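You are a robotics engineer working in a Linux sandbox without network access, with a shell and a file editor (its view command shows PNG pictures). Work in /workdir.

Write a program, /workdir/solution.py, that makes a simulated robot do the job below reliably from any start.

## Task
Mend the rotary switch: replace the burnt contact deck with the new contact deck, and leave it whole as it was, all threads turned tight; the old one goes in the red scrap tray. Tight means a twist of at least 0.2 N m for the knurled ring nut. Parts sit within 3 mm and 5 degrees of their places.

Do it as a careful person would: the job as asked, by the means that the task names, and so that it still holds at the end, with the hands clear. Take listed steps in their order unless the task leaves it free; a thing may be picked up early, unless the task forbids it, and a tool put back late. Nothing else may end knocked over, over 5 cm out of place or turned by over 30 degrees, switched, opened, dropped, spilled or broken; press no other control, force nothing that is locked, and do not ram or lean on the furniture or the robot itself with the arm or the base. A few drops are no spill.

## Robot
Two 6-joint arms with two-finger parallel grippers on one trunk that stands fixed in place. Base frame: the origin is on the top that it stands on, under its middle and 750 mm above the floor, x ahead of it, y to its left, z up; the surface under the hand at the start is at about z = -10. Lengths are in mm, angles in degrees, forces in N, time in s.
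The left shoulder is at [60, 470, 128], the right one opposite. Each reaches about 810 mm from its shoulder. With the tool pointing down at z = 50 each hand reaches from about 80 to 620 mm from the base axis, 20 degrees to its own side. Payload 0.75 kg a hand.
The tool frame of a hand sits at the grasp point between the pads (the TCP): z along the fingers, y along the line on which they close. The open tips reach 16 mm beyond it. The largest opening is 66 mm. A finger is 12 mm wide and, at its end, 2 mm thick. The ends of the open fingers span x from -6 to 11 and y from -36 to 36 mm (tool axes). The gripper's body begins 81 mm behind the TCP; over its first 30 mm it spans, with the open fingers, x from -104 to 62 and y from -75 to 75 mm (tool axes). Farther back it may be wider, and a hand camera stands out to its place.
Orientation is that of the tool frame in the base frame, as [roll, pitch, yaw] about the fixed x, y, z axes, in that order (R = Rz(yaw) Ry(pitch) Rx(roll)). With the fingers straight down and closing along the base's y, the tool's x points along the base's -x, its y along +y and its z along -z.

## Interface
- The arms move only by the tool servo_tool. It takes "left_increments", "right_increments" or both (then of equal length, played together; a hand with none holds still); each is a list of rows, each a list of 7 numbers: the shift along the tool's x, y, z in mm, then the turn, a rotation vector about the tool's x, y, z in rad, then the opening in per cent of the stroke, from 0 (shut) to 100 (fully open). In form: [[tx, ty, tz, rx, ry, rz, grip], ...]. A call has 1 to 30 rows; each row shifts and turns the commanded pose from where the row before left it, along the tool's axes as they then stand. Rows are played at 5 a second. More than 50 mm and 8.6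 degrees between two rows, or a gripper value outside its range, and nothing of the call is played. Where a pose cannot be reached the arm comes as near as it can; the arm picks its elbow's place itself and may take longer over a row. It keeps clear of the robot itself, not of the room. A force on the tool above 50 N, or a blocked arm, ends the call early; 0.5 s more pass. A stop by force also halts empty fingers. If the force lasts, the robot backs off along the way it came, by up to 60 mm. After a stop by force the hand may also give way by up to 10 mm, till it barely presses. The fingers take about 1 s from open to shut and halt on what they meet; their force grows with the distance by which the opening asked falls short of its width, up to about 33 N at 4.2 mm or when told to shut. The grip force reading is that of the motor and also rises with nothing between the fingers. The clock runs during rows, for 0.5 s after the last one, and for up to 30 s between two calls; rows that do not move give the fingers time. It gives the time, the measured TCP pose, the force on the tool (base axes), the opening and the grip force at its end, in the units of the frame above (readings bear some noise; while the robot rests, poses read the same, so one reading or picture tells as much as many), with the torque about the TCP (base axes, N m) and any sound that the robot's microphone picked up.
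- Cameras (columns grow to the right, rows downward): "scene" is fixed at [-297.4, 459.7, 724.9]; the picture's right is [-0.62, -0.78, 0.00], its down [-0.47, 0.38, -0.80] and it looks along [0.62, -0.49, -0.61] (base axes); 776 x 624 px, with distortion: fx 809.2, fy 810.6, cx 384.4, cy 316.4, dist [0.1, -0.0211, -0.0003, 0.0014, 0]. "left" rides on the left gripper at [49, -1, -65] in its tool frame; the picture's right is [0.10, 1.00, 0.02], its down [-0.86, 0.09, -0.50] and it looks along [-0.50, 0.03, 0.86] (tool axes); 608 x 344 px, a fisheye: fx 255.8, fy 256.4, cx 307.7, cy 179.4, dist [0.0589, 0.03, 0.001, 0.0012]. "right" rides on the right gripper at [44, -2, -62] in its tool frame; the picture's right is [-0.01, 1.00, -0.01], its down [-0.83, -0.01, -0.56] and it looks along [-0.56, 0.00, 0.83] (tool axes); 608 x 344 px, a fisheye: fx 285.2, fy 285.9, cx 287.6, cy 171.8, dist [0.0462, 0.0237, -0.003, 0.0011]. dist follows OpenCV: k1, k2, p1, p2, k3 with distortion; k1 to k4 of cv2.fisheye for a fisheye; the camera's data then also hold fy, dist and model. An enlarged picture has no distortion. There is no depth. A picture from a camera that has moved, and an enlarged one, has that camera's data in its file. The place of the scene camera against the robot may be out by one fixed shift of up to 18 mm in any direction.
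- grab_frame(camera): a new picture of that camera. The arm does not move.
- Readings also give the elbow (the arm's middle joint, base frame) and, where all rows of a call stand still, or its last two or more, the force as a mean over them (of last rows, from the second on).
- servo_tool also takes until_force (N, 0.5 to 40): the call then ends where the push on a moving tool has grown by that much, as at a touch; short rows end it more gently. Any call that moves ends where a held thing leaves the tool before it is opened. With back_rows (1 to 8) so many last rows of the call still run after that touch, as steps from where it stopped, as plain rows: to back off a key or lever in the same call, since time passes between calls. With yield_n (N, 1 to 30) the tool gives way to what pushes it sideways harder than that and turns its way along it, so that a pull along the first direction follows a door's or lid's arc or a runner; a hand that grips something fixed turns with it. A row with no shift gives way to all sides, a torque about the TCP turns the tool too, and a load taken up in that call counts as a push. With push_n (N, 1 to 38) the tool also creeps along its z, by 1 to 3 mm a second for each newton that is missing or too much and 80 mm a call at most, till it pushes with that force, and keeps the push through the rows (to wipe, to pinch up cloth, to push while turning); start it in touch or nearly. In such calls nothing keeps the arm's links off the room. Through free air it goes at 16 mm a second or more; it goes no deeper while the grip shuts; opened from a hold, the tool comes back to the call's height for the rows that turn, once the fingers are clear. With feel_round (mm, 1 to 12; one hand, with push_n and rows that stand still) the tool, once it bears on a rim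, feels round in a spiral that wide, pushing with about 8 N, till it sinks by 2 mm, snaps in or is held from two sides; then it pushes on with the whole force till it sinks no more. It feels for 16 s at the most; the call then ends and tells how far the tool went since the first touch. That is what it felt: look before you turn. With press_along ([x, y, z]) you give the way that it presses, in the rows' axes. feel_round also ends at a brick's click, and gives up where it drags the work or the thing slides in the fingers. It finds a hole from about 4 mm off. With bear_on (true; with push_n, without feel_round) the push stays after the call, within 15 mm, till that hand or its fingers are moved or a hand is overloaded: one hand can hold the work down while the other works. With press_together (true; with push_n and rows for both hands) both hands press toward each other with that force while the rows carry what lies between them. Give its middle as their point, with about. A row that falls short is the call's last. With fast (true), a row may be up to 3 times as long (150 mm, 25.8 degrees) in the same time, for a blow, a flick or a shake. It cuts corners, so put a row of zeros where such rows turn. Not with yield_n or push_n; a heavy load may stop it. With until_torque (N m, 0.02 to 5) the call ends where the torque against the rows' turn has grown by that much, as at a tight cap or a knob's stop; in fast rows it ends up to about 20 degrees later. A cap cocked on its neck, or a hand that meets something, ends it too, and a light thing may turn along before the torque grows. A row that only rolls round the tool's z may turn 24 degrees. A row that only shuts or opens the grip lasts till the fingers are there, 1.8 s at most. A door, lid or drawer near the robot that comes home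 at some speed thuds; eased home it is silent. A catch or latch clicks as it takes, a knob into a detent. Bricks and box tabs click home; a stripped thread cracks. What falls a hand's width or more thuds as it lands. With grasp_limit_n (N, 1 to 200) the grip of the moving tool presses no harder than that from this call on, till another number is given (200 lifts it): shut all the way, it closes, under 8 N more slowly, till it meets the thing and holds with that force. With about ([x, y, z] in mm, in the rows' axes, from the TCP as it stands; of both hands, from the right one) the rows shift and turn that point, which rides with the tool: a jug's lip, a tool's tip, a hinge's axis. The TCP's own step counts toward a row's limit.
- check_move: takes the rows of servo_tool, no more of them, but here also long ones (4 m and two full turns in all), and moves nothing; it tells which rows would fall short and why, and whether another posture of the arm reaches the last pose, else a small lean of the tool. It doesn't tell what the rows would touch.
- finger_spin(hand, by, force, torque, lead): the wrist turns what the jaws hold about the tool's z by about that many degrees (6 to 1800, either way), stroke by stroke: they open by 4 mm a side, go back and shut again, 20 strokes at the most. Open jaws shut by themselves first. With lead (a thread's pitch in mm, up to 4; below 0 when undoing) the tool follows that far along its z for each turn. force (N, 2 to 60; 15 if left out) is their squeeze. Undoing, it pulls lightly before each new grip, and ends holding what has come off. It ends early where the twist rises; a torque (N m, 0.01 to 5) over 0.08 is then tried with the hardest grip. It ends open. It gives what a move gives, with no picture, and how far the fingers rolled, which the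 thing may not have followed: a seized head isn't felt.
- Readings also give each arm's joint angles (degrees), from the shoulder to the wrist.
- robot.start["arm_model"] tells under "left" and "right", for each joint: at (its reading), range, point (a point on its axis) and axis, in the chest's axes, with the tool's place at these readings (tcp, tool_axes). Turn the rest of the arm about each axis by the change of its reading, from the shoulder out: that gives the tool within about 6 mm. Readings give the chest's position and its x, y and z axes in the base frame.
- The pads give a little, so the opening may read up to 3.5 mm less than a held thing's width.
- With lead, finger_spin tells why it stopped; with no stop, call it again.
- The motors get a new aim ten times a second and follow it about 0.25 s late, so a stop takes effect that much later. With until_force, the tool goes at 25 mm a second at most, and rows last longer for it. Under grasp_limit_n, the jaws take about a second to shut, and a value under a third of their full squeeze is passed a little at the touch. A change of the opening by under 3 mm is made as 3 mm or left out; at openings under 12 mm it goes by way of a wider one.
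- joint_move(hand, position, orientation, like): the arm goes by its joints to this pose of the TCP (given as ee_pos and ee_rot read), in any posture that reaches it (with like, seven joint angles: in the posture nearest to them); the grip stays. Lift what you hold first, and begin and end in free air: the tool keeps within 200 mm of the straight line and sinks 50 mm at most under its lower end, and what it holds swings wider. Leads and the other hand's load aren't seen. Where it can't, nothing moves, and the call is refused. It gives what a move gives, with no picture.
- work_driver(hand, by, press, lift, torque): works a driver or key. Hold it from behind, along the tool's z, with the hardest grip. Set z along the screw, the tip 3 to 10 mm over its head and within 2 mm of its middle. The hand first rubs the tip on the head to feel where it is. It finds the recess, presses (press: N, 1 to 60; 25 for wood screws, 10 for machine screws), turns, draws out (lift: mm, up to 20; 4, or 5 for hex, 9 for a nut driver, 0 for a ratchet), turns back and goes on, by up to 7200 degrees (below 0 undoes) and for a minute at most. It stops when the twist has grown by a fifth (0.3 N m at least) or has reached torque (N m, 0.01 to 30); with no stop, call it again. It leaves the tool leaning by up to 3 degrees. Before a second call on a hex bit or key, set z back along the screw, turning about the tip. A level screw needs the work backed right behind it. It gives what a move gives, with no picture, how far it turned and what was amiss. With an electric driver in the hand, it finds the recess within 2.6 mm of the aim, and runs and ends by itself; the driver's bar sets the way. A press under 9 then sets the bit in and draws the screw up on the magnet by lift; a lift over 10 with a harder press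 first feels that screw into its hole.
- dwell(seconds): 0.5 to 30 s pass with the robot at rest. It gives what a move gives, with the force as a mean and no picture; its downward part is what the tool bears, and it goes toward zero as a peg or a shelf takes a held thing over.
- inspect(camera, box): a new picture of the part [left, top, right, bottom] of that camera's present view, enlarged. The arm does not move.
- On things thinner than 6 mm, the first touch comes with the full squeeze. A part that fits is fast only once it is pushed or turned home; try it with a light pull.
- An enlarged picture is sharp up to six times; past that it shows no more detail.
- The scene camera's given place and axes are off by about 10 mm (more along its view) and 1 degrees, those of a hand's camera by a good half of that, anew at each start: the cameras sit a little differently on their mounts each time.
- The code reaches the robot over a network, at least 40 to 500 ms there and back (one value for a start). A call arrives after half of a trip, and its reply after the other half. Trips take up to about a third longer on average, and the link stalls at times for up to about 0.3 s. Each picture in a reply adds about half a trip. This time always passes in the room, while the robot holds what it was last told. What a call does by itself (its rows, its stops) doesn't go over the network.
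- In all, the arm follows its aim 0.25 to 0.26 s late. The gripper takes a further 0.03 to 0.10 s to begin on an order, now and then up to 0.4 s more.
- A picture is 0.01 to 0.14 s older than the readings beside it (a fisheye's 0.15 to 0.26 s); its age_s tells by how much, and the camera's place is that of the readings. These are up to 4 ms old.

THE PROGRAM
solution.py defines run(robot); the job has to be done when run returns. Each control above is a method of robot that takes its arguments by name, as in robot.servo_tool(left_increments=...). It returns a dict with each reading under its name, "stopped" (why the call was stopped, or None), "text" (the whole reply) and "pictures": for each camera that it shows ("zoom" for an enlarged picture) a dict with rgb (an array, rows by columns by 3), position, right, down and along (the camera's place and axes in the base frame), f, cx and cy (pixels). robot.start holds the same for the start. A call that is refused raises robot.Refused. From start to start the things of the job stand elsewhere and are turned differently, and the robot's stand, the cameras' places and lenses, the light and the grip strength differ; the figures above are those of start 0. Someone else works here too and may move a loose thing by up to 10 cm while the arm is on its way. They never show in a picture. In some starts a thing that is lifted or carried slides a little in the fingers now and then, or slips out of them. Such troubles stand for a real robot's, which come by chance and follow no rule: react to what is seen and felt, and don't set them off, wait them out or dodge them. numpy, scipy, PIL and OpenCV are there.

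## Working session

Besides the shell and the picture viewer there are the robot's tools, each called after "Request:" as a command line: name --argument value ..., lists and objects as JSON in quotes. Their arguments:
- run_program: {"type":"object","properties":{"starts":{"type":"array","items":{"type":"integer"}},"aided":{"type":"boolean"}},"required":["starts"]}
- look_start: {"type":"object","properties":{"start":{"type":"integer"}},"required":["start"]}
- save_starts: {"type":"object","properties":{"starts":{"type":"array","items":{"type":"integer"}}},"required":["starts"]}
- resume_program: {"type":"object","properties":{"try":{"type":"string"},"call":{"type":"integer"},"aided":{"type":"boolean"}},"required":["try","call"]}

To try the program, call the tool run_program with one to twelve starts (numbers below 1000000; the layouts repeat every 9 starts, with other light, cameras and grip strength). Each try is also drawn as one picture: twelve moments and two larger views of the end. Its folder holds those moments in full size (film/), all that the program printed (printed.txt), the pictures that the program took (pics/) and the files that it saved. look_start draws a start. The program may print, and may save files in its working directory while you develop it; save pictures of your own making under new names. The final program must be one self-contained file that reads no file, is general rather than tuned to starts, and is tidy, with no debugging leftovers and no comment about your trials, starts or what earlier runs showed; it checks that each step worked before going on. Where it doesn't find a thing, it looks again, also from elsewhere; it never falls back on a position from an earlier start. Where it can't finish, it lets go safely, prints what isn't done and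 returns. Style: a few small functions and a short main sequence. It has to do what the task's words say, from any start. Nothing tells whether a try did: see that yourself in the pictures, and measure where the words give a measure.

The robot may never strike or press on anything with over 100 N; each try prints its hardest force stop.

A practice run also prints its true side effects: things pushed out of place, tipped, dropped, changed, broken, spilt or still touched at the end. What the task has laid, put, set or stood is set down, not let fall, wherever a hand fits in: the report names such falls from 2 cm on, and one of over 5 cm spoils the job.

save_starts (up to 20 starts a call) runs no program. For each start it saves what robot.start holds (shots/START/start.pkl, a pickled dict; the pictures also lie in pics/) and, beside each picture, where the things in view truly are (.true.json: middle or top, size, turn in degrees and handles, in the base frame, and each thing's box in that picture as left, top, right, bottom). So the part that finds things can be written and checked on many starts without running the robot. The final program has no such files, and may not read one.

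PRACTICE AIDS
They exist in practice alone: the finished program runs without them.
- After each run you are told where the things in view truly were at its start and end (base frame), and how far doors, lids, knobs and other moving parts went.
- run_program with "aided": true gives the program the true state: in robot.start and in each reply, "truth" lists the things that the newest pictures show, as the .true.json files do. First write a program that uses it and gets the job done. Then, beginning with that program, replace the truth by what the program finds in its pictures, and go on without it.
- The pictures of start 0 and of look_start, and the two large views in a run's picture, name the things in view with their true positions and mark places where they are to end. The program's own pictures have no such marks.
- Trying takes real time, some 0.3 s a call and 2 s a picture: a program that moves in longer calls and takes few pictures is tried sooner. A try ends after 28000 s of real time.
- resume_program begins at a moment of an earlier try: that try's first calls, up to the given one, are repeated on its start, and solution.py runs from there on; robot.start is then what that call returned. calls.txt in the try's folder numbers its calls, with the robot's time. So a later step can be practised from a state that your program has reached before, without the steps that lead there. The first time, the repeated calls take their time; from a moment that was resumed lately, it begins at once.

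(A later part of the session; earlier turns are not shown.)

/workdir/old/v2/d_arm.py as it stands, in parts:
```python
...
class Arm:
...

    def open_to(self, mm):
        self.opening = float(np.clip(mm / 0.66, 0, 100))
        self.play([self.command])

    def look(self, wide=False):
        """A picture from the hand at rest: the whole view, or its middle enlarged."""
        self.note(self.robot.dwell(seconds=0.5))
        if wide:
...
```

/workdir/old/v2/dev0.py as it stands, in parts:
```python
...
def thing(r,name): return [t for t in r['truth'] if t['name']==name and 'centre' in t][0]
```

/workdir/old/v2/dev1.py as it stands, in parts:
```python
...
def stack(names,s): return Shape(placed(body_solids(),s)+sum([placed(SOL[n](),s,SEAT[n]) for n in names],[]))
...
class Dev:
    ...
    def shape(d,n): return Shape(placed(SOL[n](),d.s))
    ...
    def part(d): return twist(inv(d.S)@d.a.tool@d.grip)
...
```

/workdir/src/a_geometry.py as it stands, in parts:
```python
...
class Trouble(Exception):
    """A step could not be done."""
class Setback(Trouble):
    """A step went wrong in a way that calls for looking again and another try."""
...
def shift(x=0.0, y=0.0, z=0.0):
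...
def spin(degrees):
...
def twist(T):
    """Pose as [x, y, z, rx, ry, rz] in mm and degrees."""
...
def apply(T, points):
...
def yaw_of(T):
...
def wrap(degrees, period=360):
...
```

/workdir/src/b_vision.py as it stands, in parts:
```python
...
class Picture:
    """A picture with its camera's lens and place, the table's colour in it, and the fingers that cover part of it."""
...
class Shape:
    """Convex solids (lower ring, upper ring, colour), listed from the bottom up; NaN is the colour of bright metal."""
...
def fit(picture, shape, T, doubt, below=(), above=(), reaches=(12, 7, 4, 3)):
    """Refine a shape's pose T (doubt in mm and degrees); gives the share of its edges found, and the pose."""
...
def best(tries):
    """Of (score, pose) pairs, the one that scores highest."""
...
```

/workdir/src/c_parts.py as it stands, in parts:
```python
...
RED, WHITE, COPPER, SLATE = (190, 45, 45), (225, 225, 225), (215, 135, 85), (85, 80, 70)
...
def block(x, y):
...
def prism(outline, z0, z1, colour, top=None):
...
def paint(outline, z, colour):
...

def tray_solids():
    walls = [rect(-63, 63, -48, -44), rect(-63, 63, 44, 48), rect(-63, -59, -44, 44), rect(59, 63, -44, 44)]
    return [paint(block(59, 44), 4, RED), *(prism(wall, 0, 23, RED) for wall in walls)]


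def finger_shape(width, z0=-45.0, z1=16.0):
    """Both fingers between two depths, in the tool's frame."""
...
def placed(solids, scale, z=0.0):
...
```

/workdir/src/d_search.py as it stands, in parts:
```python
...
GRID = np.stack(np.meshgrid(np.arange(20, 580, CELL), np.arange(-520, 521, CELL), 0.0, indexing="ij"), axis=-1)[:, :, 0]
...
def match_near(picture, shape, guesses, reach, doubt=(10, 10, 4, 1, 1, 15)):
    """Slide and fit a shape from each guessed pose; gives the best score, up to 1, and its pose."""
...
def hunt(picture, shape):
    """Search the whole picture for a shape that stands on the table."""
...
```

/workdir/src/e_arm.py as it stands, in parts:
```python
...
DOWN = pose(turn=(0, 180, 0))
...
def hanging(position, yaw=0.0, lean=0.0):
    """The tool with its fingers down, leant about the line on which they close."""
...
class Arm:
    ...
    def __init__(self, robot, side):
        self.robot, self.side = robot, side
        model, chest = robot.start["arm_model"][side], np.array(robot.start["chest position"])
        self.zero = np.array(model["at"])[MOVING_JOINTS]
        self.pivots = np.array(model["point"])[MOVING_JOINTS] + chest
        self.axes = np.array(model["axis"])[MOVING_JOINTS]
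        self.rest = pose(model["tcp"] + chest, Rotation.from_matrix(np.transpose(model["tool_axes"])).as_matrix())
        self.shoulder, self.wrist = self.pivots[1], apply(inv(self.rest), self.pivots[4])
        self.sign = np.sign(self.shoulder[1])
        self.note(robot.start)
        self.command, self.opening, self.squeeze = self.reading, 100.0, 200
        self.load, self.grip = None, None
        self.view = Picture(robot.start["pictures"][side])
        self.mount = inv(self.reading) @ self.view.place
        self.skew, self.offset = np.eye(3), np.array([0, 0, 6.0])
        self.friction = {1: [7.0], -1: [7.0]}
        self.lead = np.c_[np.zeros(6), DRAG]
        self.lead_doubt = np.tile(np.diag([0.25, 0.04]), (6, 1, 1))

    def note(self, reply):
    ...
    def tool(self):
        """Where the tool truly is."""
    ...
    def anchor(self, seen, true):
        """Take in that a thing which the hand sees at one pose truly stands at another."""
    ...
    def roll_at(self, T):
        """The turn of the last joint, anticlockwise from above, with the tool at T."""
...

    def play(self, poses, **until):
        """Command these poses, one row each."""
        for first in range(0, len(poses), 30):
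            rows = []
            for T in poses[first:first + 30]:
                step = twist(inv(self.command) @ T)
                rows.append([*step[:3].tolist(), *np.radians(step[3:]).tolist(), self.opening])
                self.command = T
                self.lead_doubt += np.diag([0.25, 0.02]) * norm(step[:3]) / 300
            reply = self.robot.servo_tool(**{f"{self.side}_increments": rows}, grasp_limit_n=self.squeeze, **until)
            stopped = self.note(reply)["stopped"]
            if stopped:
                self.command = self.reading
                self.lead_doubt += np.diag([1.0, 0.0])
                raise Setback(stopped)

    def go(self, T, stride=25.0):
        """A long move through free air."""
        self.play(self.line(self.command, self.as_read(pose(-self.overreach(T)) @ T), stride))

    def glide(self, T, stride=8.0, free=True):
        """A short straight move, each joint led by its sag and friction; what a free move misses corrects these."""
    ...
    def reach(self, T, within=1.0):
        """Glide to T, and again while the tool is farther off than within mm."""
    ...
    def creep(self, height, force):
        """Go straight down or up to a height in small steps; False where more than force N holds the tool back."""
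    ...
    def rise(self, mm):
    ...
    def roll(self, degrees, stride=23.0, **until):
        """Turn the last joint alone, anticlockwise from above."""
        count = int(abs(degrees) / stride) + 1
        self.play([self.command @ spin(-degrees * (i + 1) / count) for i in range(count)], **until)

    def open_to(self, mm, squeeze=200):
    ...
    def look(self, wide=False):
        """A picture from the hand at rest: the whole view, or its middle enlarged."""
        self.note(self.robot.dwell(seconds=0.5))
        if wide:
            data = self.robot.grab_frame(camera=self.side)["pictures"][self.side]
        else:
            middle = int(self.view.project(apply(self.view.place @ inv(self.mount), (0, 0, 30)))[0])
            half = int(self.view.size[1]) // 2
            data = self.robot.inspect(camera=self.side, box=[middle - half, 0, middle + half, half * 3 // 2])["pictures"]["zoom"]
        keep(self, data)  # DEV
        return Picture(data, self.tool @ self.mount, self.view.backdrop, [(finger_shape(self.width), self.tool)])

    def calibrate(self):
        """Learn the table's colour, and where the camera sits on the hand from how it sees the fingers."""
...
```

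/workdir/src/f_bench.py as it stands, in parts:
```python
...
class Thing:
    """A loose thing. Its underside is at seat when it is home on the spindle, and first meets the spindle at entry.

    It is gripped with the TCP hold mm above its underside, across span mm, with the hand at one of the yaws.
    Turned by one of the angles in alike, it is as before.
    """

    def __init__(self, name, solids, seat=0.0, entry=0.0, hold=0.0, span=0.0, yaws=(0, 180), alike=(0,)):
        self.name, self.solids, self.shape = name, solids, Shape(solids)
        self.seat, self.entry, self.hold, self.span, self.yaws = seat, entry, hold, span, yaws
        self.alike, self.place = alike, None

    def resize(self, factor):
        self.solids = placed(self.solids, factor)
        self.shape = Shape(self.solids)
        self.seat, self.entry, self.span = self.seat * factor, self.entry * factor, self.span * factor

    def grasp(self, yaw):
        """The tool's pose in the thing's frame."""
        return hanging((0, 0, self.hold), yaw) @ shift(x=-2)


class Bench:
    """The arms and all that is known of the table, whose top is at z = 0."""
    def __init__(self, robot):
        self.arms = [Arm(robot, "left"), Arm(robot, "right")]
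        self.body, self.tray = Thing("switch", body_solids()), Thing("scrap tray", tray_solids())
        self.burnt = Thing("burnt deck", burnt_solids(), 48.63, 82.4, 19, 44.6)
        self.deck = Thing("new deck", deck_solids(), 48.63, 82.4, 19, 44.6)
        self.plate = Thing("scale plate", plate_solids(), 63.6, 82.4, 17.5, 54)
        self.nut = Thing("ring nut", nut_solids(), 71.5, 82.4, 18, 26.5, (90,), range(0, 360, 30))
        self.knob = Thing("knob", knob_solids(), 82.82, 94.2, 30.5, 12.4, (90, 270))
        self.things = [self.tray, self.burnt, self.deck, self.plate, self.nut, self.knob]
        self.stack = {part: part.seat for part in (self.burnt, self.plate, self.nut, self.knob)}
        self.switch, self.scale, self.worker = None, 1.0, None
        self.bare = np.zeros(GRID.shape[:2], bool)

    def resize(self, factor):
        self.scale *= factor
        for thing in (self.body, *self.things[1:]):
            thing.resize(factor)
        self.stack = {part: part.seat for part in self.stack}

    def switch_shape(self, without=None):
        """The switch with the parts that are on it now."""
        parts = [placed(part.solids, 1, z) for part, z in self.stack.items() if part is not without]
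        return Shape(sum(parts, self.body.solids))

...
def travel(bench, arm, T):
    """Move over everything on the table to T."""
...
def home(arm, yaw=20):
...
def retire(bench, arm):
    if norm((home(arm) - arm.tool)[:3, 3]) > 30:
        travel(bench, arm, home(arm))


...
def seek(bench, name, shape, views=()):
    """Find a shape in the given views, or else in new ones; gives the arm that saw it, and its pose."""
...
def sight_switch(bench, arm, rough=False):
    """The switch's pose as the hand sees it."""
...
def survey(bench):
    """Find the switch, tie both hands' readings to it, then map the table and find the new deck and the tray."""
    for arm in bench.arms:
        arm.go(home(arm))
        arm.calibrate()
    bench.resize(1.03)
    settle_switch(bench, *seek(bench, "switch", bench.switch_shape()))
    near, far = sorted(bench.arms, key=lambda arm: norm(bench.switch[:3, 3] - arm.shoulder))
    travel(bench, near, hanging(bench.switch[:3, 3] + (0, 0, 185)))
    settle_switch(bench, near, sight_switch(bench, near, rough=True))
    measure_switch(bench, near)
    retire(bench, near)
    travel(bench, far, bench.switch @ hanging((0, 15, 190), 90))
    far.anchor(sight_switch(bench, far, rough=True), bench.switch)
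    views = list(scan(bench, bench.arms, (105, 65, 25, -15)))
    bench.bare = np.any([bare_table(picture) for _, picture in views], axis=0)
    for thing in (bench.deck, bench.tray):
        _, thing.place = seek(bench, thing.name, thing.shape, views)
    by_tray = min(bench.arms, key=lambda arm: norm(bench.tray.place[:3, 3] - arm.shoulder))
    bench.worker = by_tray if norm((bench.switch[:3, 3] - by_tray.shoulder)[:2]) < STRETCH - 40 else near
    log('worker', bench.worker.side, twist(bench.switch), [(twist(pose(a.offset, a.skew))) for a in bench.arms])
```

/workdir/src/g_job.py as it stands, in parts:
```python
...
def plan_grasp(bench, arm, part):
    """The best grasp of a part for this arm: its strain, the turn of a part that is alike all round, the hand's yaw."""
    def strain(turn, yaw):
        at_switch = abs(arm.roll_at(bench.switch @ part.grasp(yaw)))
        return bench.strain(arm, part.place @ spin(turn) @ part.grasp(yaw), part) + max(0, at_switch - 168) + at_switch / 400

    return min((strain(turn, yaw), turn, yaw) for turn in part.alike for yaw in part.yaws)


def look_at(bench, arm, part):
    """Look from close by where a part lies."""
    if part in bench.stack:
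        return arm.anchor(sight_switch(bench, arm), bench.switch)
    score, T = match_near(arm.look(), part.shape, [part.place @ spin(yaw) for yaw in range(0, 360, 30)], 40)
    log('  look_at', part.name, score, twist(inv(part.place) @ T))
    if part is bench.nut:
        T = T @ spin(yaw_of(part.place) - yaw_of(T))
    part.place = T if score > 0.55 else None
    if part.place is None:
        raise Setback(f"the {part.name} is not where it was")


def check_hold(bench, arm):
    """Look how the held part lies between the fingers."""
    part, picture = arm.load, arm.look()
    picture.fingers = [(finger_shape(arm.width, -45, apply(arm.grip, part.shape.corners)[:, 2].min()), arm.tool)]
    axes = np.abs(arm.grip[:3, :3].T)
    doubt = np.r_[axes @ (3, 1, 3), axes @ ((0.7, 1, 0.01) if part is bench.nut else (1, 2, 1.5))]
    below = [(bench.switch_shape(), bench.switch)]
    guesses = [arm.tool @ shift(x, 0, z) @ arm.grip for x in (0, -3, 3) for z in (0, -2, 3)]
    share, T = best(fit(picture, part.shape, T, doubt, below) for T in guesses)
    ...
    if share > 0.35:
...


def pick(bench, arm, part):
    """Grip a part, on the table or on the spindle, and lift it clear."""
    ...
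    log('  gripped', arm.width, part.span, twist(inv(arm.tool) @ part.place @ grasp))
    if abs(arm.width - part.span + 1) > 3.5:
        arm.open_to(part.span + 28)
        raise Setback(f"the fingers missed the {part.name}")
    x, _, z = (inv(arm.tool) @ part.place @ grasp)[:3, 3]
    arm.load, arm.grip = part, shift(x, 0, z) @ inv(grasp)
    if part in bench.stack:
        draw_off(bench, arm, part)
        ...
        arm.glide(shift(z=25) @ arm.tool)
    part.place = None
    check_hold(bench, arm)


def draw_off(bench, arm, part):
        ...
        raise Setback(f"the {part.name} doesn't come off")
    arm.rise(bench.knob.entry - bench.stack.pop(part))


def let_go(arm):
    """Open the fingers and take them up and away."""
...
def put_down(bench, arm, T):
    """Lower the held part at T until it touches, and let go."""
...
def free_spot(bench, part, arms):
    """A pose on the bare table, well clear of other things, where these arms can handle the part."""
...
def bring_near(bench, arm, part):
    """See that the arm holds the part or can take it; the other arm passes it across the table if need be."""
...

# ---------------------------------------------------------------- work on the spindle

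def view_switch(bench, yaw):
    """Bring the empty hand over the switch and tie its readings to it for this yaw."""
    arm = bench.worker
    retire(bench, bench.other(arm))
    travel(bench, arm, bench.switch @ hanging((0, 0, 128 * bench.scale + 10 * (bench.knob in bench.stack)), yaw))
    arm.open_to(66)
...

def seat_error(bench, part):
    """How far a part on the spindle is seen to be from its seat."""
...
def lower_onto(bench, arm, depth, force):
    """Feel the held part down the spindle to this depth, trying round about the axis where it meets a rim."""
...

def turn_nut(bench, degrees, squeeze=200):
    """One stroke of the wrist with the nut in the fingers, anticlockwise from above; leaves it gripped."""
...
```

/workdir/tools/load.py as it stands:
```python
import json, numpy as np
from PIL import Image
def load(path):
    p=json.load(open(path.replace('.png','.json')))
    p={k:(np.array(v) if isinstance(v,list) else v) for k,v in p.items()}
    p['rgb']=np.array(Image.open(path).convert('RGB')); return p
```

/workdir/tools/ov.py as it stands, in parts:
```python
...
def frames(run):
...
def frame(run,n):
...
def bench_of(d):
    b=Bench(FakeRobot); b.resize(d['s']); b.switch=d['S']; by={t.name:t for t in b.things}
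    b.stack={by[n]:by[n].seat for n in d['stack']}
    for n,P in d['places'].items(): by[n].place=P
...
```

View /tmp/a.png

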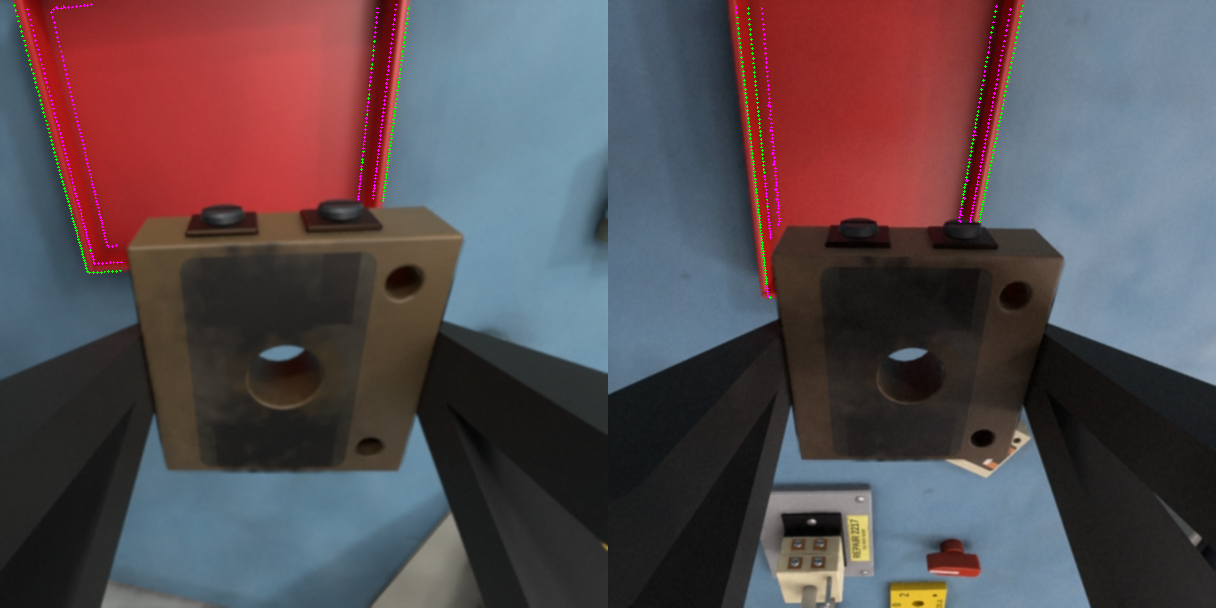

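```bash
cd /workdir && cat > /tmp/tr.py <<'E'
import sys; sys.path.insert(0,'/workdir/tools')
from ov import *
A=Shape(tray_solids()); B=Shape([prism(block(63,48),0,23,RED)]); 
C=Shape([paint(block(63,48),z,RED) for z in (0,8,16,23)])
for run in ('020_start11','020_start9','021_start12','021_start14','021_start16','021_start17'):
    fs=[n for n,(a,b) in frames(run).items() if 'zoom' not in b and n<125][-8:]
    D=[frame(run,n) for n in fs]
    for sh in (A,B,C):
        o=[]
        for d in D:
            sc,T=hunt(d['pic'],sh); tr=d['truth'].get('tray')
            o.append(f"{sc:.2f}"+('*' if tr is not None and T is not None and norm(T[:2,3]-tr[0][:2])<40 else ' ')+(f"{wrap(yaw_of(T)-tr[1],180):+3.0f}" if tr is not None and T is not None else '   '))
        print(run,*o,sep=' | ')
E
time python3 /tmp/tr.py
```

```text
020_start11 | 0.76* -1 | 0.76* -0 | 0.31  -1 | 0.28 +78 | 0.18 +37 | 0.26 -41 | 0.65* +1 | 0.72* -1
020_start11 | 0.81* -1 | 0.79* -1 | 0.31  -1 | 0.30 +77 | 0.23 -59 | 0.22 +59 | 0.90* -0 | 0.84* -1
020_start11 | 0.87* +0 | 0.41* -1 | 0.27 +39 | 0.34 -17 | 0.17 -64 | 0.44* -0 | 0.89* -0 | 0.94* -0
020_start9 | 0.71* +1 | 0.70* +1 | 0.43* +6 | 0.26 +46 | 0.35 +86 | 0.75* -1 | 0.78* -0 | 0.77* -0
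020_start9 | 0.83* -0 | 0.82* +1 | 0.43* +6 | 0.26 +46 | 0.34 +86 | 0.84* -1 | 0.78* -1 | 0.83* -0
020_start9 | 0.79* +2 | 0.78* +3 | 0.41*+86 | 0.31 -14 | 0.79* -1 | 0.82* -1 | 0.86* -1 | 0.80* -0
021_start12 | 0.58*+82 | 0.48* -1 | 0.35 +59 | -0.50  -1 | 0.83* -0 | 0.73* +0 | 0.73* -0 | 0.74* -0
021_start12 | 0.50*+83 | 0.52* -2 | 0.41  -4 | 0.34 +84 | 0.91* -0 | 0.76* -0 | 0.77* -0 | 0.77* -0
021_start12 | 0.62*+87 | 0.57* -1 | 0.33  -4 | 0.23 +82 | 0.88* -0 | 0.88* -0 | 0.85* -1 | 0.73* +0
021_start14 | 0.74* -1 | 0.73* +3 | -0.50 -72 | 0.04 +45 | 0.78* +2 | 0.66* +2 | 0.64* +1 | 0.62* +2
021_start14 | 0.74* -0 | 0.72* +2 | -0.50 -72 | 0.07 +43 | 0.75* +1 | 0.67* +2 | 0.73* +1 | 0.70* +2
021_start14 | 0.38* +8 | 0.85* +3 | -0.50 +48 | 0.10 -87 | 0.88* +1 | 0.76* +1 | 0.80* +1 | 0.80* +2
021_start16 | 0.58* +4 | -0.50 +25 | 0.28 +65 | 0.39 +65 | 0.66* +1 | 0.73* +0 | 0.73* +1 | 0.62* -2
021_start16 | 0.52* +7 | -0.50 +25 | 0.27 +65 | 0.39 +65 | 0.63* +0 | 0.76* +0 | 0.63* +1 | 0.69* +0
021_start16 | 0.31*+85 | -0.50 +25 | -0.50 -55 | 0.06  +5 | 0.77* -0 | 0.82* -0 | 0.74* +0 | 0.73* +0
021_start17 | 0.65*+10 | 0.18  +7 | -0.50 +28 | 0.43*+88 | 0.77* -0 | 0.74* -1 | 0.71* -1 | 0.68* +2
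021_start17 | 0.60* +3 | 0.21 +86 | -0.50 +28 | 0.43*+88 | 0.80* -1 | 0.75* -2 | 0.76* -1 | 0.60* +0
021_start17 | 0.48*+24 | 0.07 -72 | -0.50 -12 | 0.44*+88 | 0.81* -1 | 0.79* +1 | 0.81* -0 | 0.78*+88
real	2m23.808s
user	2m20.905s
sys	0m0.762s
```

```bash
cd /workdir && mkdir -p old/v3 && cp src/*.py old/v3/ && python3 - <<'E'
def edit(p,*pairs):
    s=open(p).read()
    for a,b in pairs:
        assert s.count(a)==1,(p,a,s.count(a))
        s=s.replace(a,b)
    open(p,'w').write(s)
open('tools/ed.py','w').write('''def edit(p,*pairs):
    p='/workdir/src/'+p; s=open(p).read()
    for a,b in pairs:
        assert s.count(a)==1,(p,a,s.count(a))
        s=s.replace(a,b)
    open(p,'w').write(s)
def redef(p,name,text):
    import re
    p='/workdir/src/'+p; s=open(p).read()
    m=re.search(r'^( *)(def|class) '+name+r'\\b.*\\n(?:(?:\\1 +.*)?\\n)*',s,re.M); assert m,name
    tail=m.group(0)[len(m.group(0).rstrip('\\n')):]
    open(p,'w').write(s[:m.start()]+(text.strip('\\n')+tail if text.strip() else '')+s[m.end():])
''')
import sys; sys.path.insert(0,'tools')
from ed import *
redef('c_parts.py','tray_solids','''def tray_solids():
    return [prism(block(63, 48), 0, 23, RED)]''')
redef('c_parts.py','placed','''def placed(solids, T):
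    return [(apply(T, lower), apply(T, upper), colour) for lower, upper, colour in solids]''')
redef('e_arm.py','play','''    def play(self, poses, **until):
        """Command these poses, one row each; False where the stop that was asked for ends them."""
        for first in range(0, len(poses), 30):
            rows = []
            for T in poses[first:first + 30]:
                step = twist(inv(self.command) @ T)
                rows.append([*step[:3].tolist(), *np.radians(step[3:]).tolist(), self.opening])
                self.command = T
                self.lead_doubt += np.diag([0.25, 0.02]) * norm(step[:3]) / 300
            stopped = self.note(self.robot.servo_tool(**{f"{self.side}_increments": rows}, **until))["stopped"]
            if stopped:
                self.command = self.reading
                self.lead_doubt += np.diag([1.0, 0.0])
                if until and "asked" in stopped:
                    return False
                raise Setback(stopped)
            if self.load and not self.spans(self.load):
                raise Setback(f"the {self.load.name} has slipped from the fingers")
        return True''')
redef('e_arm.py','open_to','''    def open_to(self, mm):
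        self.opening = float(np.clip(mm / 0.66, 0, 100))
        self.play([self.command])

    def spans(self, part):
        """Whether the fingers stand as far apart as they do on this part."""
        return abs(self.width - part.span + 1) < 4''')
edit('e_arm.py',("self.command, self.opening, self.squeeze = self.reading, 100.0, 200","self.command, self.opening = self.reading, 100.0"),
 ("        self.play([self.command @ spin(-degrees","        return self.play([self.command @ spin(-degrees"),
 ("        return Picture(data, self.tool @ self.mount, self.view.backdrop, [(finger_shape(self.width), self.tool)])",
  "        held = [(self.load.shape, self.tool @ self.grip)] if self.load else []\n        return Picture(data, self.tool @ self.mount, self.view.backdrop, [(finger_shape(self.width), self.tool), *held])"))
edit('f_bench.py',("    Turned by one of the angles in alike, it is as before.","    Turned by its period, it is as before."),
 ("yaws=(0, 180), alike=(0,)):","yaws=(0, 180), period=360):"),("self.alike, self.place = alike, None","self.period, self.place = period, None"),
 ("placed(self.solids, factor)","placed(self.solids, np.diag([factor, factor, factor, 1]))"),
 ('Thing("scrap tray", tray_solids())','Thing("scrap tray", tray_solids(), period=180)'),
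 ("71.5, 82.4, 18, 26.5, (90,), range(0, 360, 30))","72.2, 82.4, 17.5, 26.8, (90,), 1)"),
 ("        self.stack = {part: part.seat for part in (self.burnt, self.plate, self.nut, self.knob)}\n","        self.stack = dict.fromkeys((self.burnt, self.plate, self.nut, self.knob))  # poses on the switch, from the bottom up\n"),
 ("        self.bare = np.zeros(GRID.shape[:2], bool)\n","        self.bare = np.zeros(GRID.shape[:2], bool)\n        self.resize(1.03)\n"),
 ("        self.stack = {part: part.seat for part in self.stack}","        self.stack = {part: shift(z=part.seat) for part in self.stack}"),
 ("[placed(part.solids, 1, z) for part, z in","[placed(part.solids, T) for part, T in"),
 ("    bench.resize(1.03)\n    settle","    settle"),
 ("        arm.go(home(arm))\n        arm.calibrate()","        travel(bench, arm, home(arm))\n        arm.calibrate()"))
edit('g_job.py',("for turn in part.alike for yaw","for turn in range(0, 360, max(part.period, 30)) for yaw"),
 ("abs(arm.width - part.span + 1) > 3.5:\n        arm.open_to(part.span + 28)\n","not arm.spans(part):\n"),
 ("bench.knob.entry - bench.stack.pop(part))","bench.knob.entry - bench.stack.pop(part)[2, 3])"))
redef('g_job.py','look_at','''def look_at(bench, arm, part):
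    """Look from close by where a part lies."""
    if part in bench.stack:
        return arm.anchor(sight_switch(bench, arm), bench.switch)
    was, part.place = part.place, None
    score, T = match_near(arm.look(), part.shape, [was @ spin(yaw) for yaw in range(0, part.period, 30)], 40)
    log('  look_at', part.name, score, twist(inv(was) @ T))
    if score < 0.55:
        raise Setback(f"the {part.name} is not where it was")
    turned = yaw_of(T) - yaw_of(was)
    part.place = T @ spin(wrap(turned, part.period) - turned)''')
redef('g_job.py','seat_error','''def find_on_spindle(bench, part):
    """Look whether, and how, a part sits on the spindle."""
    view_switch(bench, 90)
    picture, rest = bench.worker.look(), [(bench.switch_shape(without=part), bench.switch)]
    bench.stack.pop(part, None)
    part.place = None
    for yaws, enough in (((0,), 0.65), (range(0, part.period, 10), 0.5)):
        share, T = best(fit(picture, part.shape, bench.switch @ shift(z=z) @ spin(yaw), (1, 1, 4, 1, 1, 5), rest)
                        for z in np.arange(part.seat, bench.knob.entry + 3, 3.5) for yaw in yaws)
        log('  spindle', part.name, share, twist(inv(bench.switch @ shift(z=part.seat)) @ T))
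        if share > enough:
            bench.stack[part], part.place = inv(bench.switch) @ T, T
            return


def is_seated(bench, part):
    """Whether the part is seen to be down on the spindle; the nut may still stand on top of its thread."""
    if part in bench.stack:
        find_on_spindle(bench, part)
    if part not in bench.stack:
        return False
    error = twist(shift(z=-part.seat) @ bench.stack[part])
    return error[2] < 2.6 + THREAD * (part is bench.nut) and norm(error[3:]) < 4.5


def locate(bench, thing):
    """Find a thing again that has gone from where it was."""
    if thing in bench.stack:
        thing.place = bench.switch @ bench.stack[thing]
    elif thing.place is None and all(arm.load is not thing for arm in bench.arms):
        if thing is not bench.tray:
            find_on_spindle(bench, thing)
        if thing.place is None:
            _, thing.place = seek(bench, thing.name, thing.shape)''')
edit('g_job.py',('''        if part.place is None:
            _, part.place = seek(bench, part.name, part.shape)
''',''),("# ---------------------------------------------------------------- work on the spindle\n","# ---------------------------------------------------------------- work on the spindle\n\nTHREAD = 6.0  # how far above its seat the nut leaves the thread\n\n"),
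("128 * bench.scale + 10 * (bench.knob in bench.stack)","140 * bench.scale"))
s=open('src/g_job.py').read()
s=s[:s.index('def turn_nut')]+'''def grip_nut(bench, roll, aside=0.0):
    """Take a new grip on the nut, with the wrist's last joint at this angle."""
    arm = bench.worker
    arm.open_to(bench.nut.span + 14)
    arm.roll(roll - arm.roll_at(arm.command))
    arm.reach(hanging(apply(bench.switch, (0, 0, bench.nut.seat + 19)), yaw_of(arm.tool @ DOWN)) @ shift(x=-aside), 1.2)
    arm.open_to(0)
    if not arm.spans(bench.nut):
        raise Setback("the fingers missed the ring nut")


def unscrew(bench):
    for _ in range(7):
        grip_nut(bench, -155)
        bench.worker.roll(310)
        log('  stroke', bench.worker.torque, bench.worker.width, (inv(bench.switch) @ bench.worker.tool)[:3, 3])
    bench.worker.open_to(bench.nut.span + 14)
    find_on_spindle(bench, bench.nut)


def run_down(bench):
    """Screw the nut on until its twist rises; gives the twist that it took before that."""
    arm, twists = bench.worker, [0.06]
    for _ in range(11):
        grip_nut(bench, 155)
        if not arm.roll(-310, 12, until_torque=0.2):
            log('  stop', arm.torque, arm.roll_at(arm.reading))
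            return np.median(twists)
        log('  stroke', arm.torque, arm.width, (inv(bench.switch) @ arm.tool)[:3, 3])
        twists.append(arm.torque)
    raise Setback("the ring nut doesn't take the thread")


def tighten(bench):
    """Run the nut down, then turn it on in small steps until the twist is well over the 0.2 N m that is asked."""
    arm, running = bench.worker, run_down(bench)
    for aim in (0.36, 0.32, 0.28, 0.25):
        grip_nut(bench, 15, 2)
        for _ in range(10):
            arm.roll(-3)
            log('     ramp', arm.torque)
            if arm.torque > running + aim:
                log('  tight', arm.torque, running, aim)
                return arm.open_to(bench.nut.span + 14)
    raise Setback("the ring nut doesn't come tight")


# ---------------------------------------------------------------- the steps of the job

def take_off(bench, part):
    arm = bench.worker
    locate(bench, part)
    if part is bench.nut and part in bench.stack:
        view_switch(bench, 90)
        unscrew(bench)
        locate(bench, part)
    if part in bench.stack:
        pick(bench, arm, part)
    if arm.load:
        put_down(bench, arm, free_spot(bench, part, [arm]))


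def in_tray(bench, part):
    return part.place is not None and (np.abs(inv(bench.tray.place) @ part.place)[:3, 3] < (45, 30, 25)).all()


def scrap(bench, part):
    tray = bench.tray
    locate(bench, part)
    locate(bench, tray)
    if in_tray(bench, part):
        return
    arm = min(bench.arms, key=lambda arm: norm(tray.place[:3, 3] - arm.shoulder))
    bring_near(bench, arm, part)
    if not arm.load:
        pick(bench, arm, part)
    over = min((hanging((0, 0, 0), yaw) for yaw in (90, 270)), key=lambda T: abs(arm.roll_at(tray.place @ T)))
    travel(bench, arm, tray.place @ over @ shift(-25, 0, -170))
    look_at(bench, arm, tray)
    put_down(bench, arm, shift(*tray.place[:2, 3], 4) @ spin(yaw_of(tray.place @ over @ arm.grip)))
    travel(bench, arm, tray.place @ over @ shift(0, 0, -150))
    look_at(bench, arm, tray)
    if not in_tray(bench, part):
        raise Setback(f"the {part.name} is not in the tray")


def put_on(bench, part):
    arm = bench.worker
    locate(bench, part)
    if is_seated(bench, part):
        return
    locate(bench, part)
    bring_near(bench, arm, part)
    if not arm.load:
        view_switch(bench, plan_grasp(bench, arm, part)[2])
        pick(bench, arm, part)
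    depth = part.seat + THREAD * (part is bench.nut)
    lower_onto(bench, arm, depth + 5 * (part is bench.knob), 6)
    if part is bench.knob:
        arm.creep(0, 32)
        log('  pushed', twist(inv(bench.switch) @ arm.tool @ arm.grip), depth, arm.force)
        arm.glide(arm.tool, free=False)
    bench.stack[part] = shift(z=depth)
    let_go(arm)
    if not is_seated(bench, part):
        raise Setback(f"the {part.name} is not seated")


def screw_on(bench, nut):
    put_on(bench, nut)
    tighten(bench)
    if not is_seated(bench, nut) or bench.stack[nut][2, 3] > nut.seat + 3:
        unscrew(bench)
        raise Setback("the ring nut sticks short of its seat")


def recover(bench):
    """Get the hands clear after a setback, and note what they have lost."""
    for arm in bench.arms:
        arm.note(arm.robot.dwell(seconds=1))
        if arm.load and (arm.load in bench.stack or not arm.spans(arm.load)):
            log('LOST', arm.load.name, twist(arm.tool))
            arm.load.place, arm.load = None, None
        if not arm.load:
            arm.open_to(arm.width + 14)
        arm.rise(max(0, 150 - arm.tool[2, 3]))


def stand_down(bench):
    """Set down whatever the hands still hold, and take them out of the way."""
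    recover(bench)
    for arm in bench.arms:
        if arm.load:
            put_down(bench, arm, free_spot(bench, arm.load, [arm]))
        retire(bench, arm)


def persist(bench, step, *parts):
    """Do a step; after a setback, take it up again from how things then stand."""
    reason = None
    for _ in range(7):
        try:
            log('STEP', step.__name__, *[part.name for part in parts])
            if reason:
                recover(bench)
            return step(bench, *parts)
        except Setback as setback:
            log('SETBACK', setback)
            reason = setback
    raise Trouble(reason)


def run(robot):
    import devtools; robot = devtools.Log(robot)  # DEV
    bench = Bench(robot)
    devtools.STATE['bench'] = bench  # DEV
    steps = [(take_off, bench.knob), (take_off, bench.nut), (take_off, bench.plate), (scrap, bench.burnt),
             (put_on, bench.deck), (put_on, bench.plate), (screw_on, bench.nut), (put_on, bench.knob)]
    try:
        persist(bench, survey)
        while steps:
            persist(bench, *steps[0])
            del steps[0]
    except Trouble as trouble:
        print(f"Stopped: {trouble}. Not done:", ", ".join(f"{step.__name__} {part.name}" for step, part in steps))
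    try:
        persist(bench, stand_down)
    except Trouble as trouble:
        print(f"The hands are not clear: {trouble}")
'''
open('src/g_job.py','w').write(s)
edit('g_job.py',("    arm.load, arm.grip = part, shift(x, 0, z) @ inv(grasp)\n","    arm.load, arm.grip, part.place = part, shift(x, 0, z) @ inv(grasp), None\n"),("    part.place = None\n    check_hold(bench, arm)","    check_hold(bench, arm)"))
s=open('tools/ov.py').read().replace("{by[n]:by[n].seat for n","{by[n]:shift(z=by[n].seat) for n"); open('tools/ov.py','w').write(s)
E
cat > solution.py <<'E'
import sys; sys.path.insert(0,'/workdir/src')
from g_job import run
E
cp solution.py tools/dev_solution.py; python3 -c "import solution"
```

```text
(no output)
```

Request:
run_program --starts '[9,10,11,12,13,14,15,16,17]' --aided true

```text
start 9: the program ran to its end; ended at 985 s after 820 calls; force stops 1, the hardest at 50 N; side effects: none; picture: runs/022_start9/film.png
truly, at the start (base frame, mm): new contact deck middle [193.0, -26.0, -2.0], turned -24.0 degrees; scale plate middle [300.0, 106.0, 63.0], turned -82.0 degrees; knurled ring nut middle [300.0, 106.0, 75.0], turned -110.0 degrees; pointer knob middle [301.0, 106.0, 94.0], turned -82.0 degrees; burnt contact deck middle [300.0, 106.0, 50.0], turned -82.0 degrees; red scrap tray top [287.0, -186.0, -6.0], turned -86.0 degrees; switch leaflet middle [494.0, 223.0, 123.0], turned -85.0 degrees; red scrap tray middle [287.0, -186.0, 2.0], turned -86.0 degrees
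truly, at the end (base frame, mm): new contact deck middle [300.0, 106.0, 50.0], turned -81.0 degrees; scale plate middle [300.0, 106.0, 63.0], turned -80.0 degrees; knurled ring nut middle [300.0, 106.0, 73.0], turned -48.0 degrees; pointer knob middle [301.0, 106.0, 94.0], turned -82.0 degrees; burnt contact deck middle [284.0, -190.0, 2.0], turned -177.0 degrees; red scrap tray top [287.0, -186.0, -6.0], turned -86.0 degrees; red scrap tray middle [287.0, -186.0, 2.0], turned -86.0 degrees; switch leaflet middle [494.0, 223.0, 123.0], turned -85.0 degrees

start 10: the program ran to its end; ended at 880 s after 736 calls; force stops 0; side effects: none; picture: runs/022_start10/film.png
truly, at the start (base frame, mm): new contact deck middle [185.0, -53.0, 2.0], turned -48.0 degrees; scale plate middle [296.0, 90.0, 61.0], turned -84.0 degrees; knurled ring nut middle [296.0, 90.0, 72.0], turned -5.0 degrees; pointer knob middle [297.0, 90.0, 90.0], turned -84.0 degrees; burnt contact deck middle [296.0, 90.0, 50.0], turned -84.0 degrees; red scrap tray top [277.0, -198.0, -2.0], turned -100.0 degrees; red scrap tray middle [277.0, -198.0, 6.0], turned -100.0 degrees; switch leaflet middle [552.0, 61.0, 122.0], turned -89.0 degrees
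truly, at the end (base frame, mm): new contact deck middle [296.0, 90.0, 50.0], turned -84.0 degrees; scale plate middle [296.0, 90.0, 61.0], turned -82.0 degrees; knurled ring nut middle [296.0, 90.0, 71.0], turned 10.0 degrees; pointer knob middle [297.0, 90.0, 90.0], turned -84.0 degrees; burnt contact deck middle [276.0, -199.0, 5.0], turned 169.0 degrees; red scrap tray top [277.0, -198.0, -2.0], turned -100.0 degrees; red scrap tray middle [277.0, -198.0, 6.0], turned -100.0 degrees; switch leaflet middle [552.0, 61.0, 122.0], turned -89.0 degrees

start 11: the program ran to its end; ended at 961 s after 661 calls; force stops 0; side effects: none; picture: runs/022_start11/film.png
truly, at the start (base frame, mm): new contact deck middle [242.0, -172.0, -1.0], turned -74.0 degrees; scale plate middle [307.0, -19.0, 60.0], turned -104.0 degrees; knurled ring nut middle [307.0, -19.0, 70.0], turned -162.0 degrees; pointer knob middle [308.0, -19.0, 89.0], turned -104.0 degrees; burnt contact deck middle [307.0, -19.0, 48.0], turned -104.0 degrees; red scrap tray top [246.0, -361.0, -5.0], turned -79.0 degrees; red scrap tray middle [246.0, -361.0, 2.0], turned -79.0 degrees; switch leaflet middle [533.0, 47.0, 132.0], turned -95.0 degrees
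truly, at the end (base frame, mm): new contact deck middle [307.0, -19.0, 48.0], turned -104.0 degrees; scale plate middle [307.0, -19.0, 60.0], turned -104.0 degrees; knurled ring nut middle [307.0, -19.0, 69.0], turned 134.0 degrees; pointer knob middle [308.0, -19.0, 89.0], turned -104.0 degrees; burnt contact deck middle [247.0, -356.0, 3.0], turned -169.0 degrees; red scrap tray top [246.0, -361.0, -5.0], turned -79.0 degrees; red scrap tray middle [246.0, -361.0, 2.0], turned -79.0 degrees; switch leaflet middle [533.0, 47.0, 132.0], turned -95.0 degrees

start 12: the program ran to its end; ended at 677 s after 463 calls; force stops 2, the hardest at 52 N; side effects: none; picture: runs/022_start12/film.png
truly, at the start (base frame, mm): new contact deck middle [114.0, -14.0, 5.0], turned -70.0 degrees; scale plate middle [305.0, 25.0, 65.0], turned -102.0 degrees; knurled ring nut middle [305.0, 25.0, 75.0], turned 155.0 degrees; pointer knob middle [306.0, 25.0, 94.0], turned -102.0 degrees; burnt contact deck middle [305.0, 25.0, 54.0], turned -102.0 degrees; red scrap tray top [335.0, -136.0, 2.0], turned -99.0 degrees; red scrap tray middle [335.0, -136.0, 10.0], turned -99.0 degrees; switch leaflet middle [592.0, 64.0, 121.0], turned -100.0 degrees
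truly, at the end (base frame, mm): new contact deck middle [114.0, -14.0, 5.0], turned -70.0 degrees; scale plate middle [304.0, 24.0, 65.0], turned -102.0 degrees; knurled ring nut middle [305.0, 25.0, 80.0], turned -99.0 degrees; pointer knob middle [197.0, -95.0, 10.0], turned -101.0 degrees; burnt contact deck middle [305.0, 25.0, 54.0], turned -102.0 degrees; red scrap tray top [335.0, -136.0, 2.0], turned -99.0 degrees; red scrap tray middle [335.0, -136.0, 10.0], turned -99.0 degrees; switch leaflet middle [592.0, 64.0, 121.0], turned -100.0 degrees
Stopped: stopped in row 7 (right hand): the force on the tool passed its limit at 52 N (the readings are from after the stop); the commanded pose is now the measured one. Not done: take_off ring nut, take_off scale plate, scrap burnt deck, put_on new deck, put_on scale plate, screw_on ring nut, put_on knob

start 13: the program ran to its end; ended at 910 s after 741 calls; force stops 0; side effects: none; picture: runs/022_start13/film.png
truly, at the start (base frame, mm): new contact deck middle [176.0, -25.0, 2.0], turned -53.0 degrees; scale plate middle [240.0, 93.0, 66.0], turned -76.0 degrees; knurled ring nut middle [240.0, 93.0, 77.0], turned 163.0 degrees; pointer knob middle [240.0, 94.0, 97.0], turned -76.0 degrees; burnt contact deck middle [240.0, 93.0, 54.0], turned -76.0 degrees; red scrap tray top [369.0, -160.0, -2.0], turned -91.0 degrees; switch leaflet middle [440.0, 226.0, 132.0], turned -71.0 degrees; red scrap tray middle [369.0, -160.0, 5.0], turned -91.0 degrees
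truly, at the end (base frame, mm): new contact deck middle [239.0, 93.0, 54.0], turned -77.0 degrees; scale plate middle [240.0, 94.0, 66.0], turned -76.0 degrees; knurled ring nut middle [240.0, 93.0, 76.0], turned -170.0 degrees; pointer knob middle [240.0, 94.0, 97.0], turned -76.0 degrees; burnt contact deck middle [367.0, -168.0, 6.0], turned 178.0 degrees; red scrap tray top [369.0, -160.0, -2.0], turned -91.0 degrees; switch leaflet middle [440.0, 226.0, 132.0], turned -71.0 degrees; red scrap tray middle [369.0, -160.0, 5.0], turned -91.0 degrees

start 14: the program ran to its end; ended at 1073 s after 875 calls; force stops 0; side effects: none; picture: runs/022_start14/film.png
truly, at the start (base frame, mm): new contact deck middle [133.0, -4.0, 2.0], turned -87.0 degrees; scale plate middle [298.0, 71.0, 64.0], turned -86.0 degrees; knurled ring nut middle [298.0, 71.0, 75.0], turned -127.0 degrees; pointer knob middle [298.0, 71.0, 94.0], turned -86.0 degrees; burnt contact deck middle [298.0, 71.0, 52.0], turned -86.0 degrees; red scrap tray top [392.0, -260.0, -2.0], turned -68.0 degrees; switch leaflet middle [498.0, 184.0, 132.0], turned -69.0 degrees; red scrap tray middle [392.0, -260.0, 5.0], turned -68.0 degrees
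truly, at the end (base frame, mm): new contact deck middle [297.0, 71.0, 52.0], turned -86.0 degrees; scale plate middle [297.0, 71.0, 64.0], turned -84.0 degrees; knurled ring nut middle [298.0, 71.0, 74.0], turned -3.0 degrees; pointer knob middle [298.0, 71.0, 94.0], turned -86.0 degrees; burnt contact deck middle [385.0, -263.0, 6.0], turned -159.0 degrees; red scrap tray top [392.0, -260.0, -2.0], turned -68.0 degrees; red scrap tray middle [392.0, -260.0, 5.0], turned -68.0 degrees; switch leaflet middle [498.0, 184.0, 132.0], turned -69.0 degrees

start 15: the program ran to its end; ended at 1011 s after 793 calls; force stops 0; side effects: none; picture: runs/022_start15/film.png
truly, at the start (base frame, mm): new contact deck middle [200.0, -138.0, 4.0], turned -80.0 degrees; scale plate middle [310.0, 11.0, 64.0], turned -101.0 degrees; knurled ring nut middle [310.0, 11.0, 73.0], turned 38.0 degrees; pointer knob middle [311.0, 11.0, 93.0], turned -101.0 degrees; burnt contact deck middle [310.0, 11.0, 52.0], turned -101.0 degrees; red scrap tray top [435.0, -273.0, 0.0], turned -128.0 degrees; red scrap tray middle [435.0, -273.0, 8.0], turned -128.0 degrees; switch leaflet middle [477.0, 76.0, 134.0], turned -100.0 degrees
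truly, at the end (base frame, mm): new contact deck middle [311.0, 11.0, 52.0], turned -101.0 degrees; scale plate middle [311.0, 12.0, 64.0], turned -99.0 degrees; knurled ring nut middle [310.0, 11.0, 73.0], turned -166.0 degrees; pointer knob middle [311.0, 11.0, 93.0], turned -101.0 degrees; burnt contact deck middle [436.0, -274.0, 8.0], turned 143.0 degrees; red scrap tray top [435.0, -273.0, 0.0], turned -128.0 degrees; red scrap tray middle [435.0, -273.0, 8.0], turned -128.0 degrees; switch leaflet middle [484.0, 70.0, 134.0], turned -97.0 degrees

start 16: the program ran to its end; ended at 1048 s after 837 calls; force stops 0; side effects: none; picture: runs/022_start16/film.png
truly, at the start (base frame, mm): new contact deck middle [119.0, -58.0, 4.0], turned -100.0 degrees; scale plate middle [326.0, 17.0, 65.0], turned -100.0 degrees; knurled ring nut middle [326.0, 17.0, 76.0], turned 168.0 degrees; pointer knob middle [327.0, 17.0, 94.0], turned -100.0 degrees; burnt contact deck middle [326.0, 17.0, 53.0], turned -100.0 degrees; red scrap tray top [364.0, -237.0, 0.0], turned -105.0 degrees; switch leaflet middle [506.0, 65.0, 134.0], turned -98.0 degrees; red scrap tray middle [364.0, -237.0, 8.0], turned -105.0 degrees
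truly, at the end (base frame, mm): new contact deck middle [326.0, 18.0, 53.0], turned -100.0 degrees; scale plate middle [326.0, 17.0, 65.0], turned -100.0 degrees; knurled ring nut middle [326.0, 17.0, 74.0], turned -49.0 degrees; pointer knob middle [327.0, 17.0, 94.0], turned -100.0 degrees; burnt contact deck middle [360.0, -244.0, 8.0], turned 165.0 degrees; red scrap tray top [364.0, -237.0, 0.0], turned -105.0 degrees; red scrap tray middle [364.0, -237.0, 8.0], turned -105.0 degrees; switch leaflet middle [506.0, 65.0, 134.0], turned -98.0 degrees

start 17: the program ran to its end; ended at 910 s after 732 calls; force stops 0; side effects: none; picture: runs/022_start17/film.png
truly, at the start (base frame, mm): new contact deck middle [248.0, -45.0, 1.0], turned -114.0 degrees; scale plate middle [292.0, 84.0, 61.0], turned -87.0 degrees; knurled ring nut middle [292.0, 84.0, 72.0], turned -58.0 degrees; pointer knob middle [293.0, 84.0, 90.0], turned -87.0 degrees; burnt contact deck middle [292.0, 84.0, 49.0], turned -87.0 degrees; red scrap tray top [411.0, -163.0, -3.0], turned -88.0 degrees; switch leaflet middle [485.0, 187.0, 122.0], turned -78.0 degrees; red scrap tray middle [411.0, -163.0, 5.0], turned -88.0 degrees
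truly, at the end (base frame, mm): new contact deck middle [292.0, 83.0, 49.0], turned -87.0 degrees; scale plate middle [292.0, 84.0, 61.0], turned -87.0 degrees; knurled ring nut middle [292.0, 84.0, 70.0], turned 39.0 degrees; pointer knob middle [293.0, 84.0, 90.0], turned -86.0 degrees; burnt contact deck middle [413.0, -158.0, 5.0], turned -177.0 degrees; red scrap tray top [411.0, -163.0, -3.0], turned -88.0 degrees; switch leaflet middle [485.0, 187.0, 122.0], turned -78.0 degrees; red scrap tray middle [411.0, -163.0, 5.0], turned -88.0 degrees
```

```bash
cd /workdir; cat > tools/sum.sh <<'E'
#!/bin/bash
# setbacks and retries of a run number
for d in $(ls -dv /workdir/runs/$1_start*); do echo "== $(basename $d) $(grep '^worker' $d/log.txt | cut -d' ' -f2) $(grep '^measure' $d/log.txt | cut -d' ' -f2) $(grep '^  tight' $d/log.txt) tries $(grep -c '^  try' $d/log.txt)"; awk '/^STEP/{s=$0} /^      #/{n=$1} /^(SETBACK|LOST)/{print n, substr(s,6), "|", substr($0,1,110)}' $d/log.txt; done
E
chmod +x tools/sum.sh; tools/sum.sh 022; cat runs/022*/log.txt | grep '^      #' | grep -v picture | sed -E 's/.* w [0-9.]+ ?//' | sed -E 's/[0-9.]+/N/g' | sort | uniq -c | sort -rn | cut -c1-260 | head -20
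```

```text
== 022_start9 left 1.07   tight 0.58 0.05 0.36 tries 9
#599 screw_on ring nut | SETBACK the ring nut doesn't come tight
#673 put_on knob | SETBACK stopped in row 1 (left hand): the force on the tool passed its limit at 50 N (the readings are from af
#697 put_on knob | SETBACK the fingers missed the knob
== 022_start10 left 0.99   tight 0.55 0.05 0.36 tries 7
#391 put_on new deck | SETBACK the hand doesn't get over the new deck
== 022_start11 right 1.01   tight 0.45 0.07 0.36 tries 7
== 022_start12 right 1.01  tries 0
#210 take_off ring nut | SETBACK the hand doesn't get over the ring nut
#284 take_off ring nut | SETBACK stopped in row 4 (right hand): the held thing left the tool; the commanded pose is now the measured on
#300 take_off ring nut | SETBACK stopped in row 4 (right hand): the force on the tool passed its limit at 51 N (the readings are from a
#329 take_off ring nut | SETBACK stopped in row 10 (right hand): the held thing left the tool; the commanded pose is now the measured o
#349 take_off ring nut | SETBACK stopped in row 6 (right hand): the held thing left the tool; the commanded pose is now the measured on
#430 take_off ring nut | SETBACK the hand doesn't get over the ring nut
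#454 take_off ring nut | SETBACK stopped in row 7 (right hand): the force on the tool passed its limit at 52 N (the readings are from a
== 022_start13 left 1.06   tight 0.55 0.07 0.36 tries 4
#391 put_on new deck | SETBACK the hand doesn't get over the new deck
#419 put_on new deck | SETBACK the hand doesn't get over the new deck
== 022_start14 left 1.03   tight 0.43 0.03 0.36 tries 6
#513 screw_on ring nut | SETBACK the ring nut is not where it was
#568 screw_on ring nut | SETBACK the ring nut is not where it was
#623 screw_on ring nut | SETBACK the ring nut is not where it was
== 022_start15 right 0.98   tight 0.52 0.05 0.36 tries 9
#218 take_off ring nut | SETBACK stopped in row 1 (right hand): the held thing left the tool; the commanded pose is now the measured on
#221 take_off ring nut | LOST ring nut [ 310.88   12.7   105.22   74.13 -163.3     0.78]
== 022_start16 left 1.0   tight 0.42 0.05 0.36 tries 8
#358 put_on new deck | SETBACK the hand doesn't get over the new deck
#386 put_on new deck | SETBACK the hand doesn't get over the new deck
#414 put_on new deck | SETBACK the hand doesn't get over the new deck
#442 put_on new deck | SETBACK the hand doesn't get over the new deck
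== 022_start17 left 0.99   tight 0.55 0.01 0.36 tries 8
   4823 
      9 heard: pop
      8 right hand out of reach, approached as far as the arm can: row N (row N: joint N at its end (N is at the shoulder); short by N mm and N degrees)
      8 heard: snap
      7 stopped in row N (left hand): the torque grew by the amount asked; the commanded pose is now the measured one
      4 stopped in row N (right hand): the held thing left the tool; the commanded pose is now the measured one
      2 stopped in row N (right hand): the torque grew by the amount asked; the commanded pose is now the measured one
      2 stopped in row N (right hand): the force on the tool passed its limit at N N (the readings are from after the stop); the commanded pose is now the measured one
      2 right hand out of reach, approached as far as the arm can: row N (row N: the arm is stretched; short by N mm and N degrees)
      1 stopped in row N (left hand): the force on the tool passed its limit at N N (the readings are from after the stop); the commanded pose is now the measured one
```

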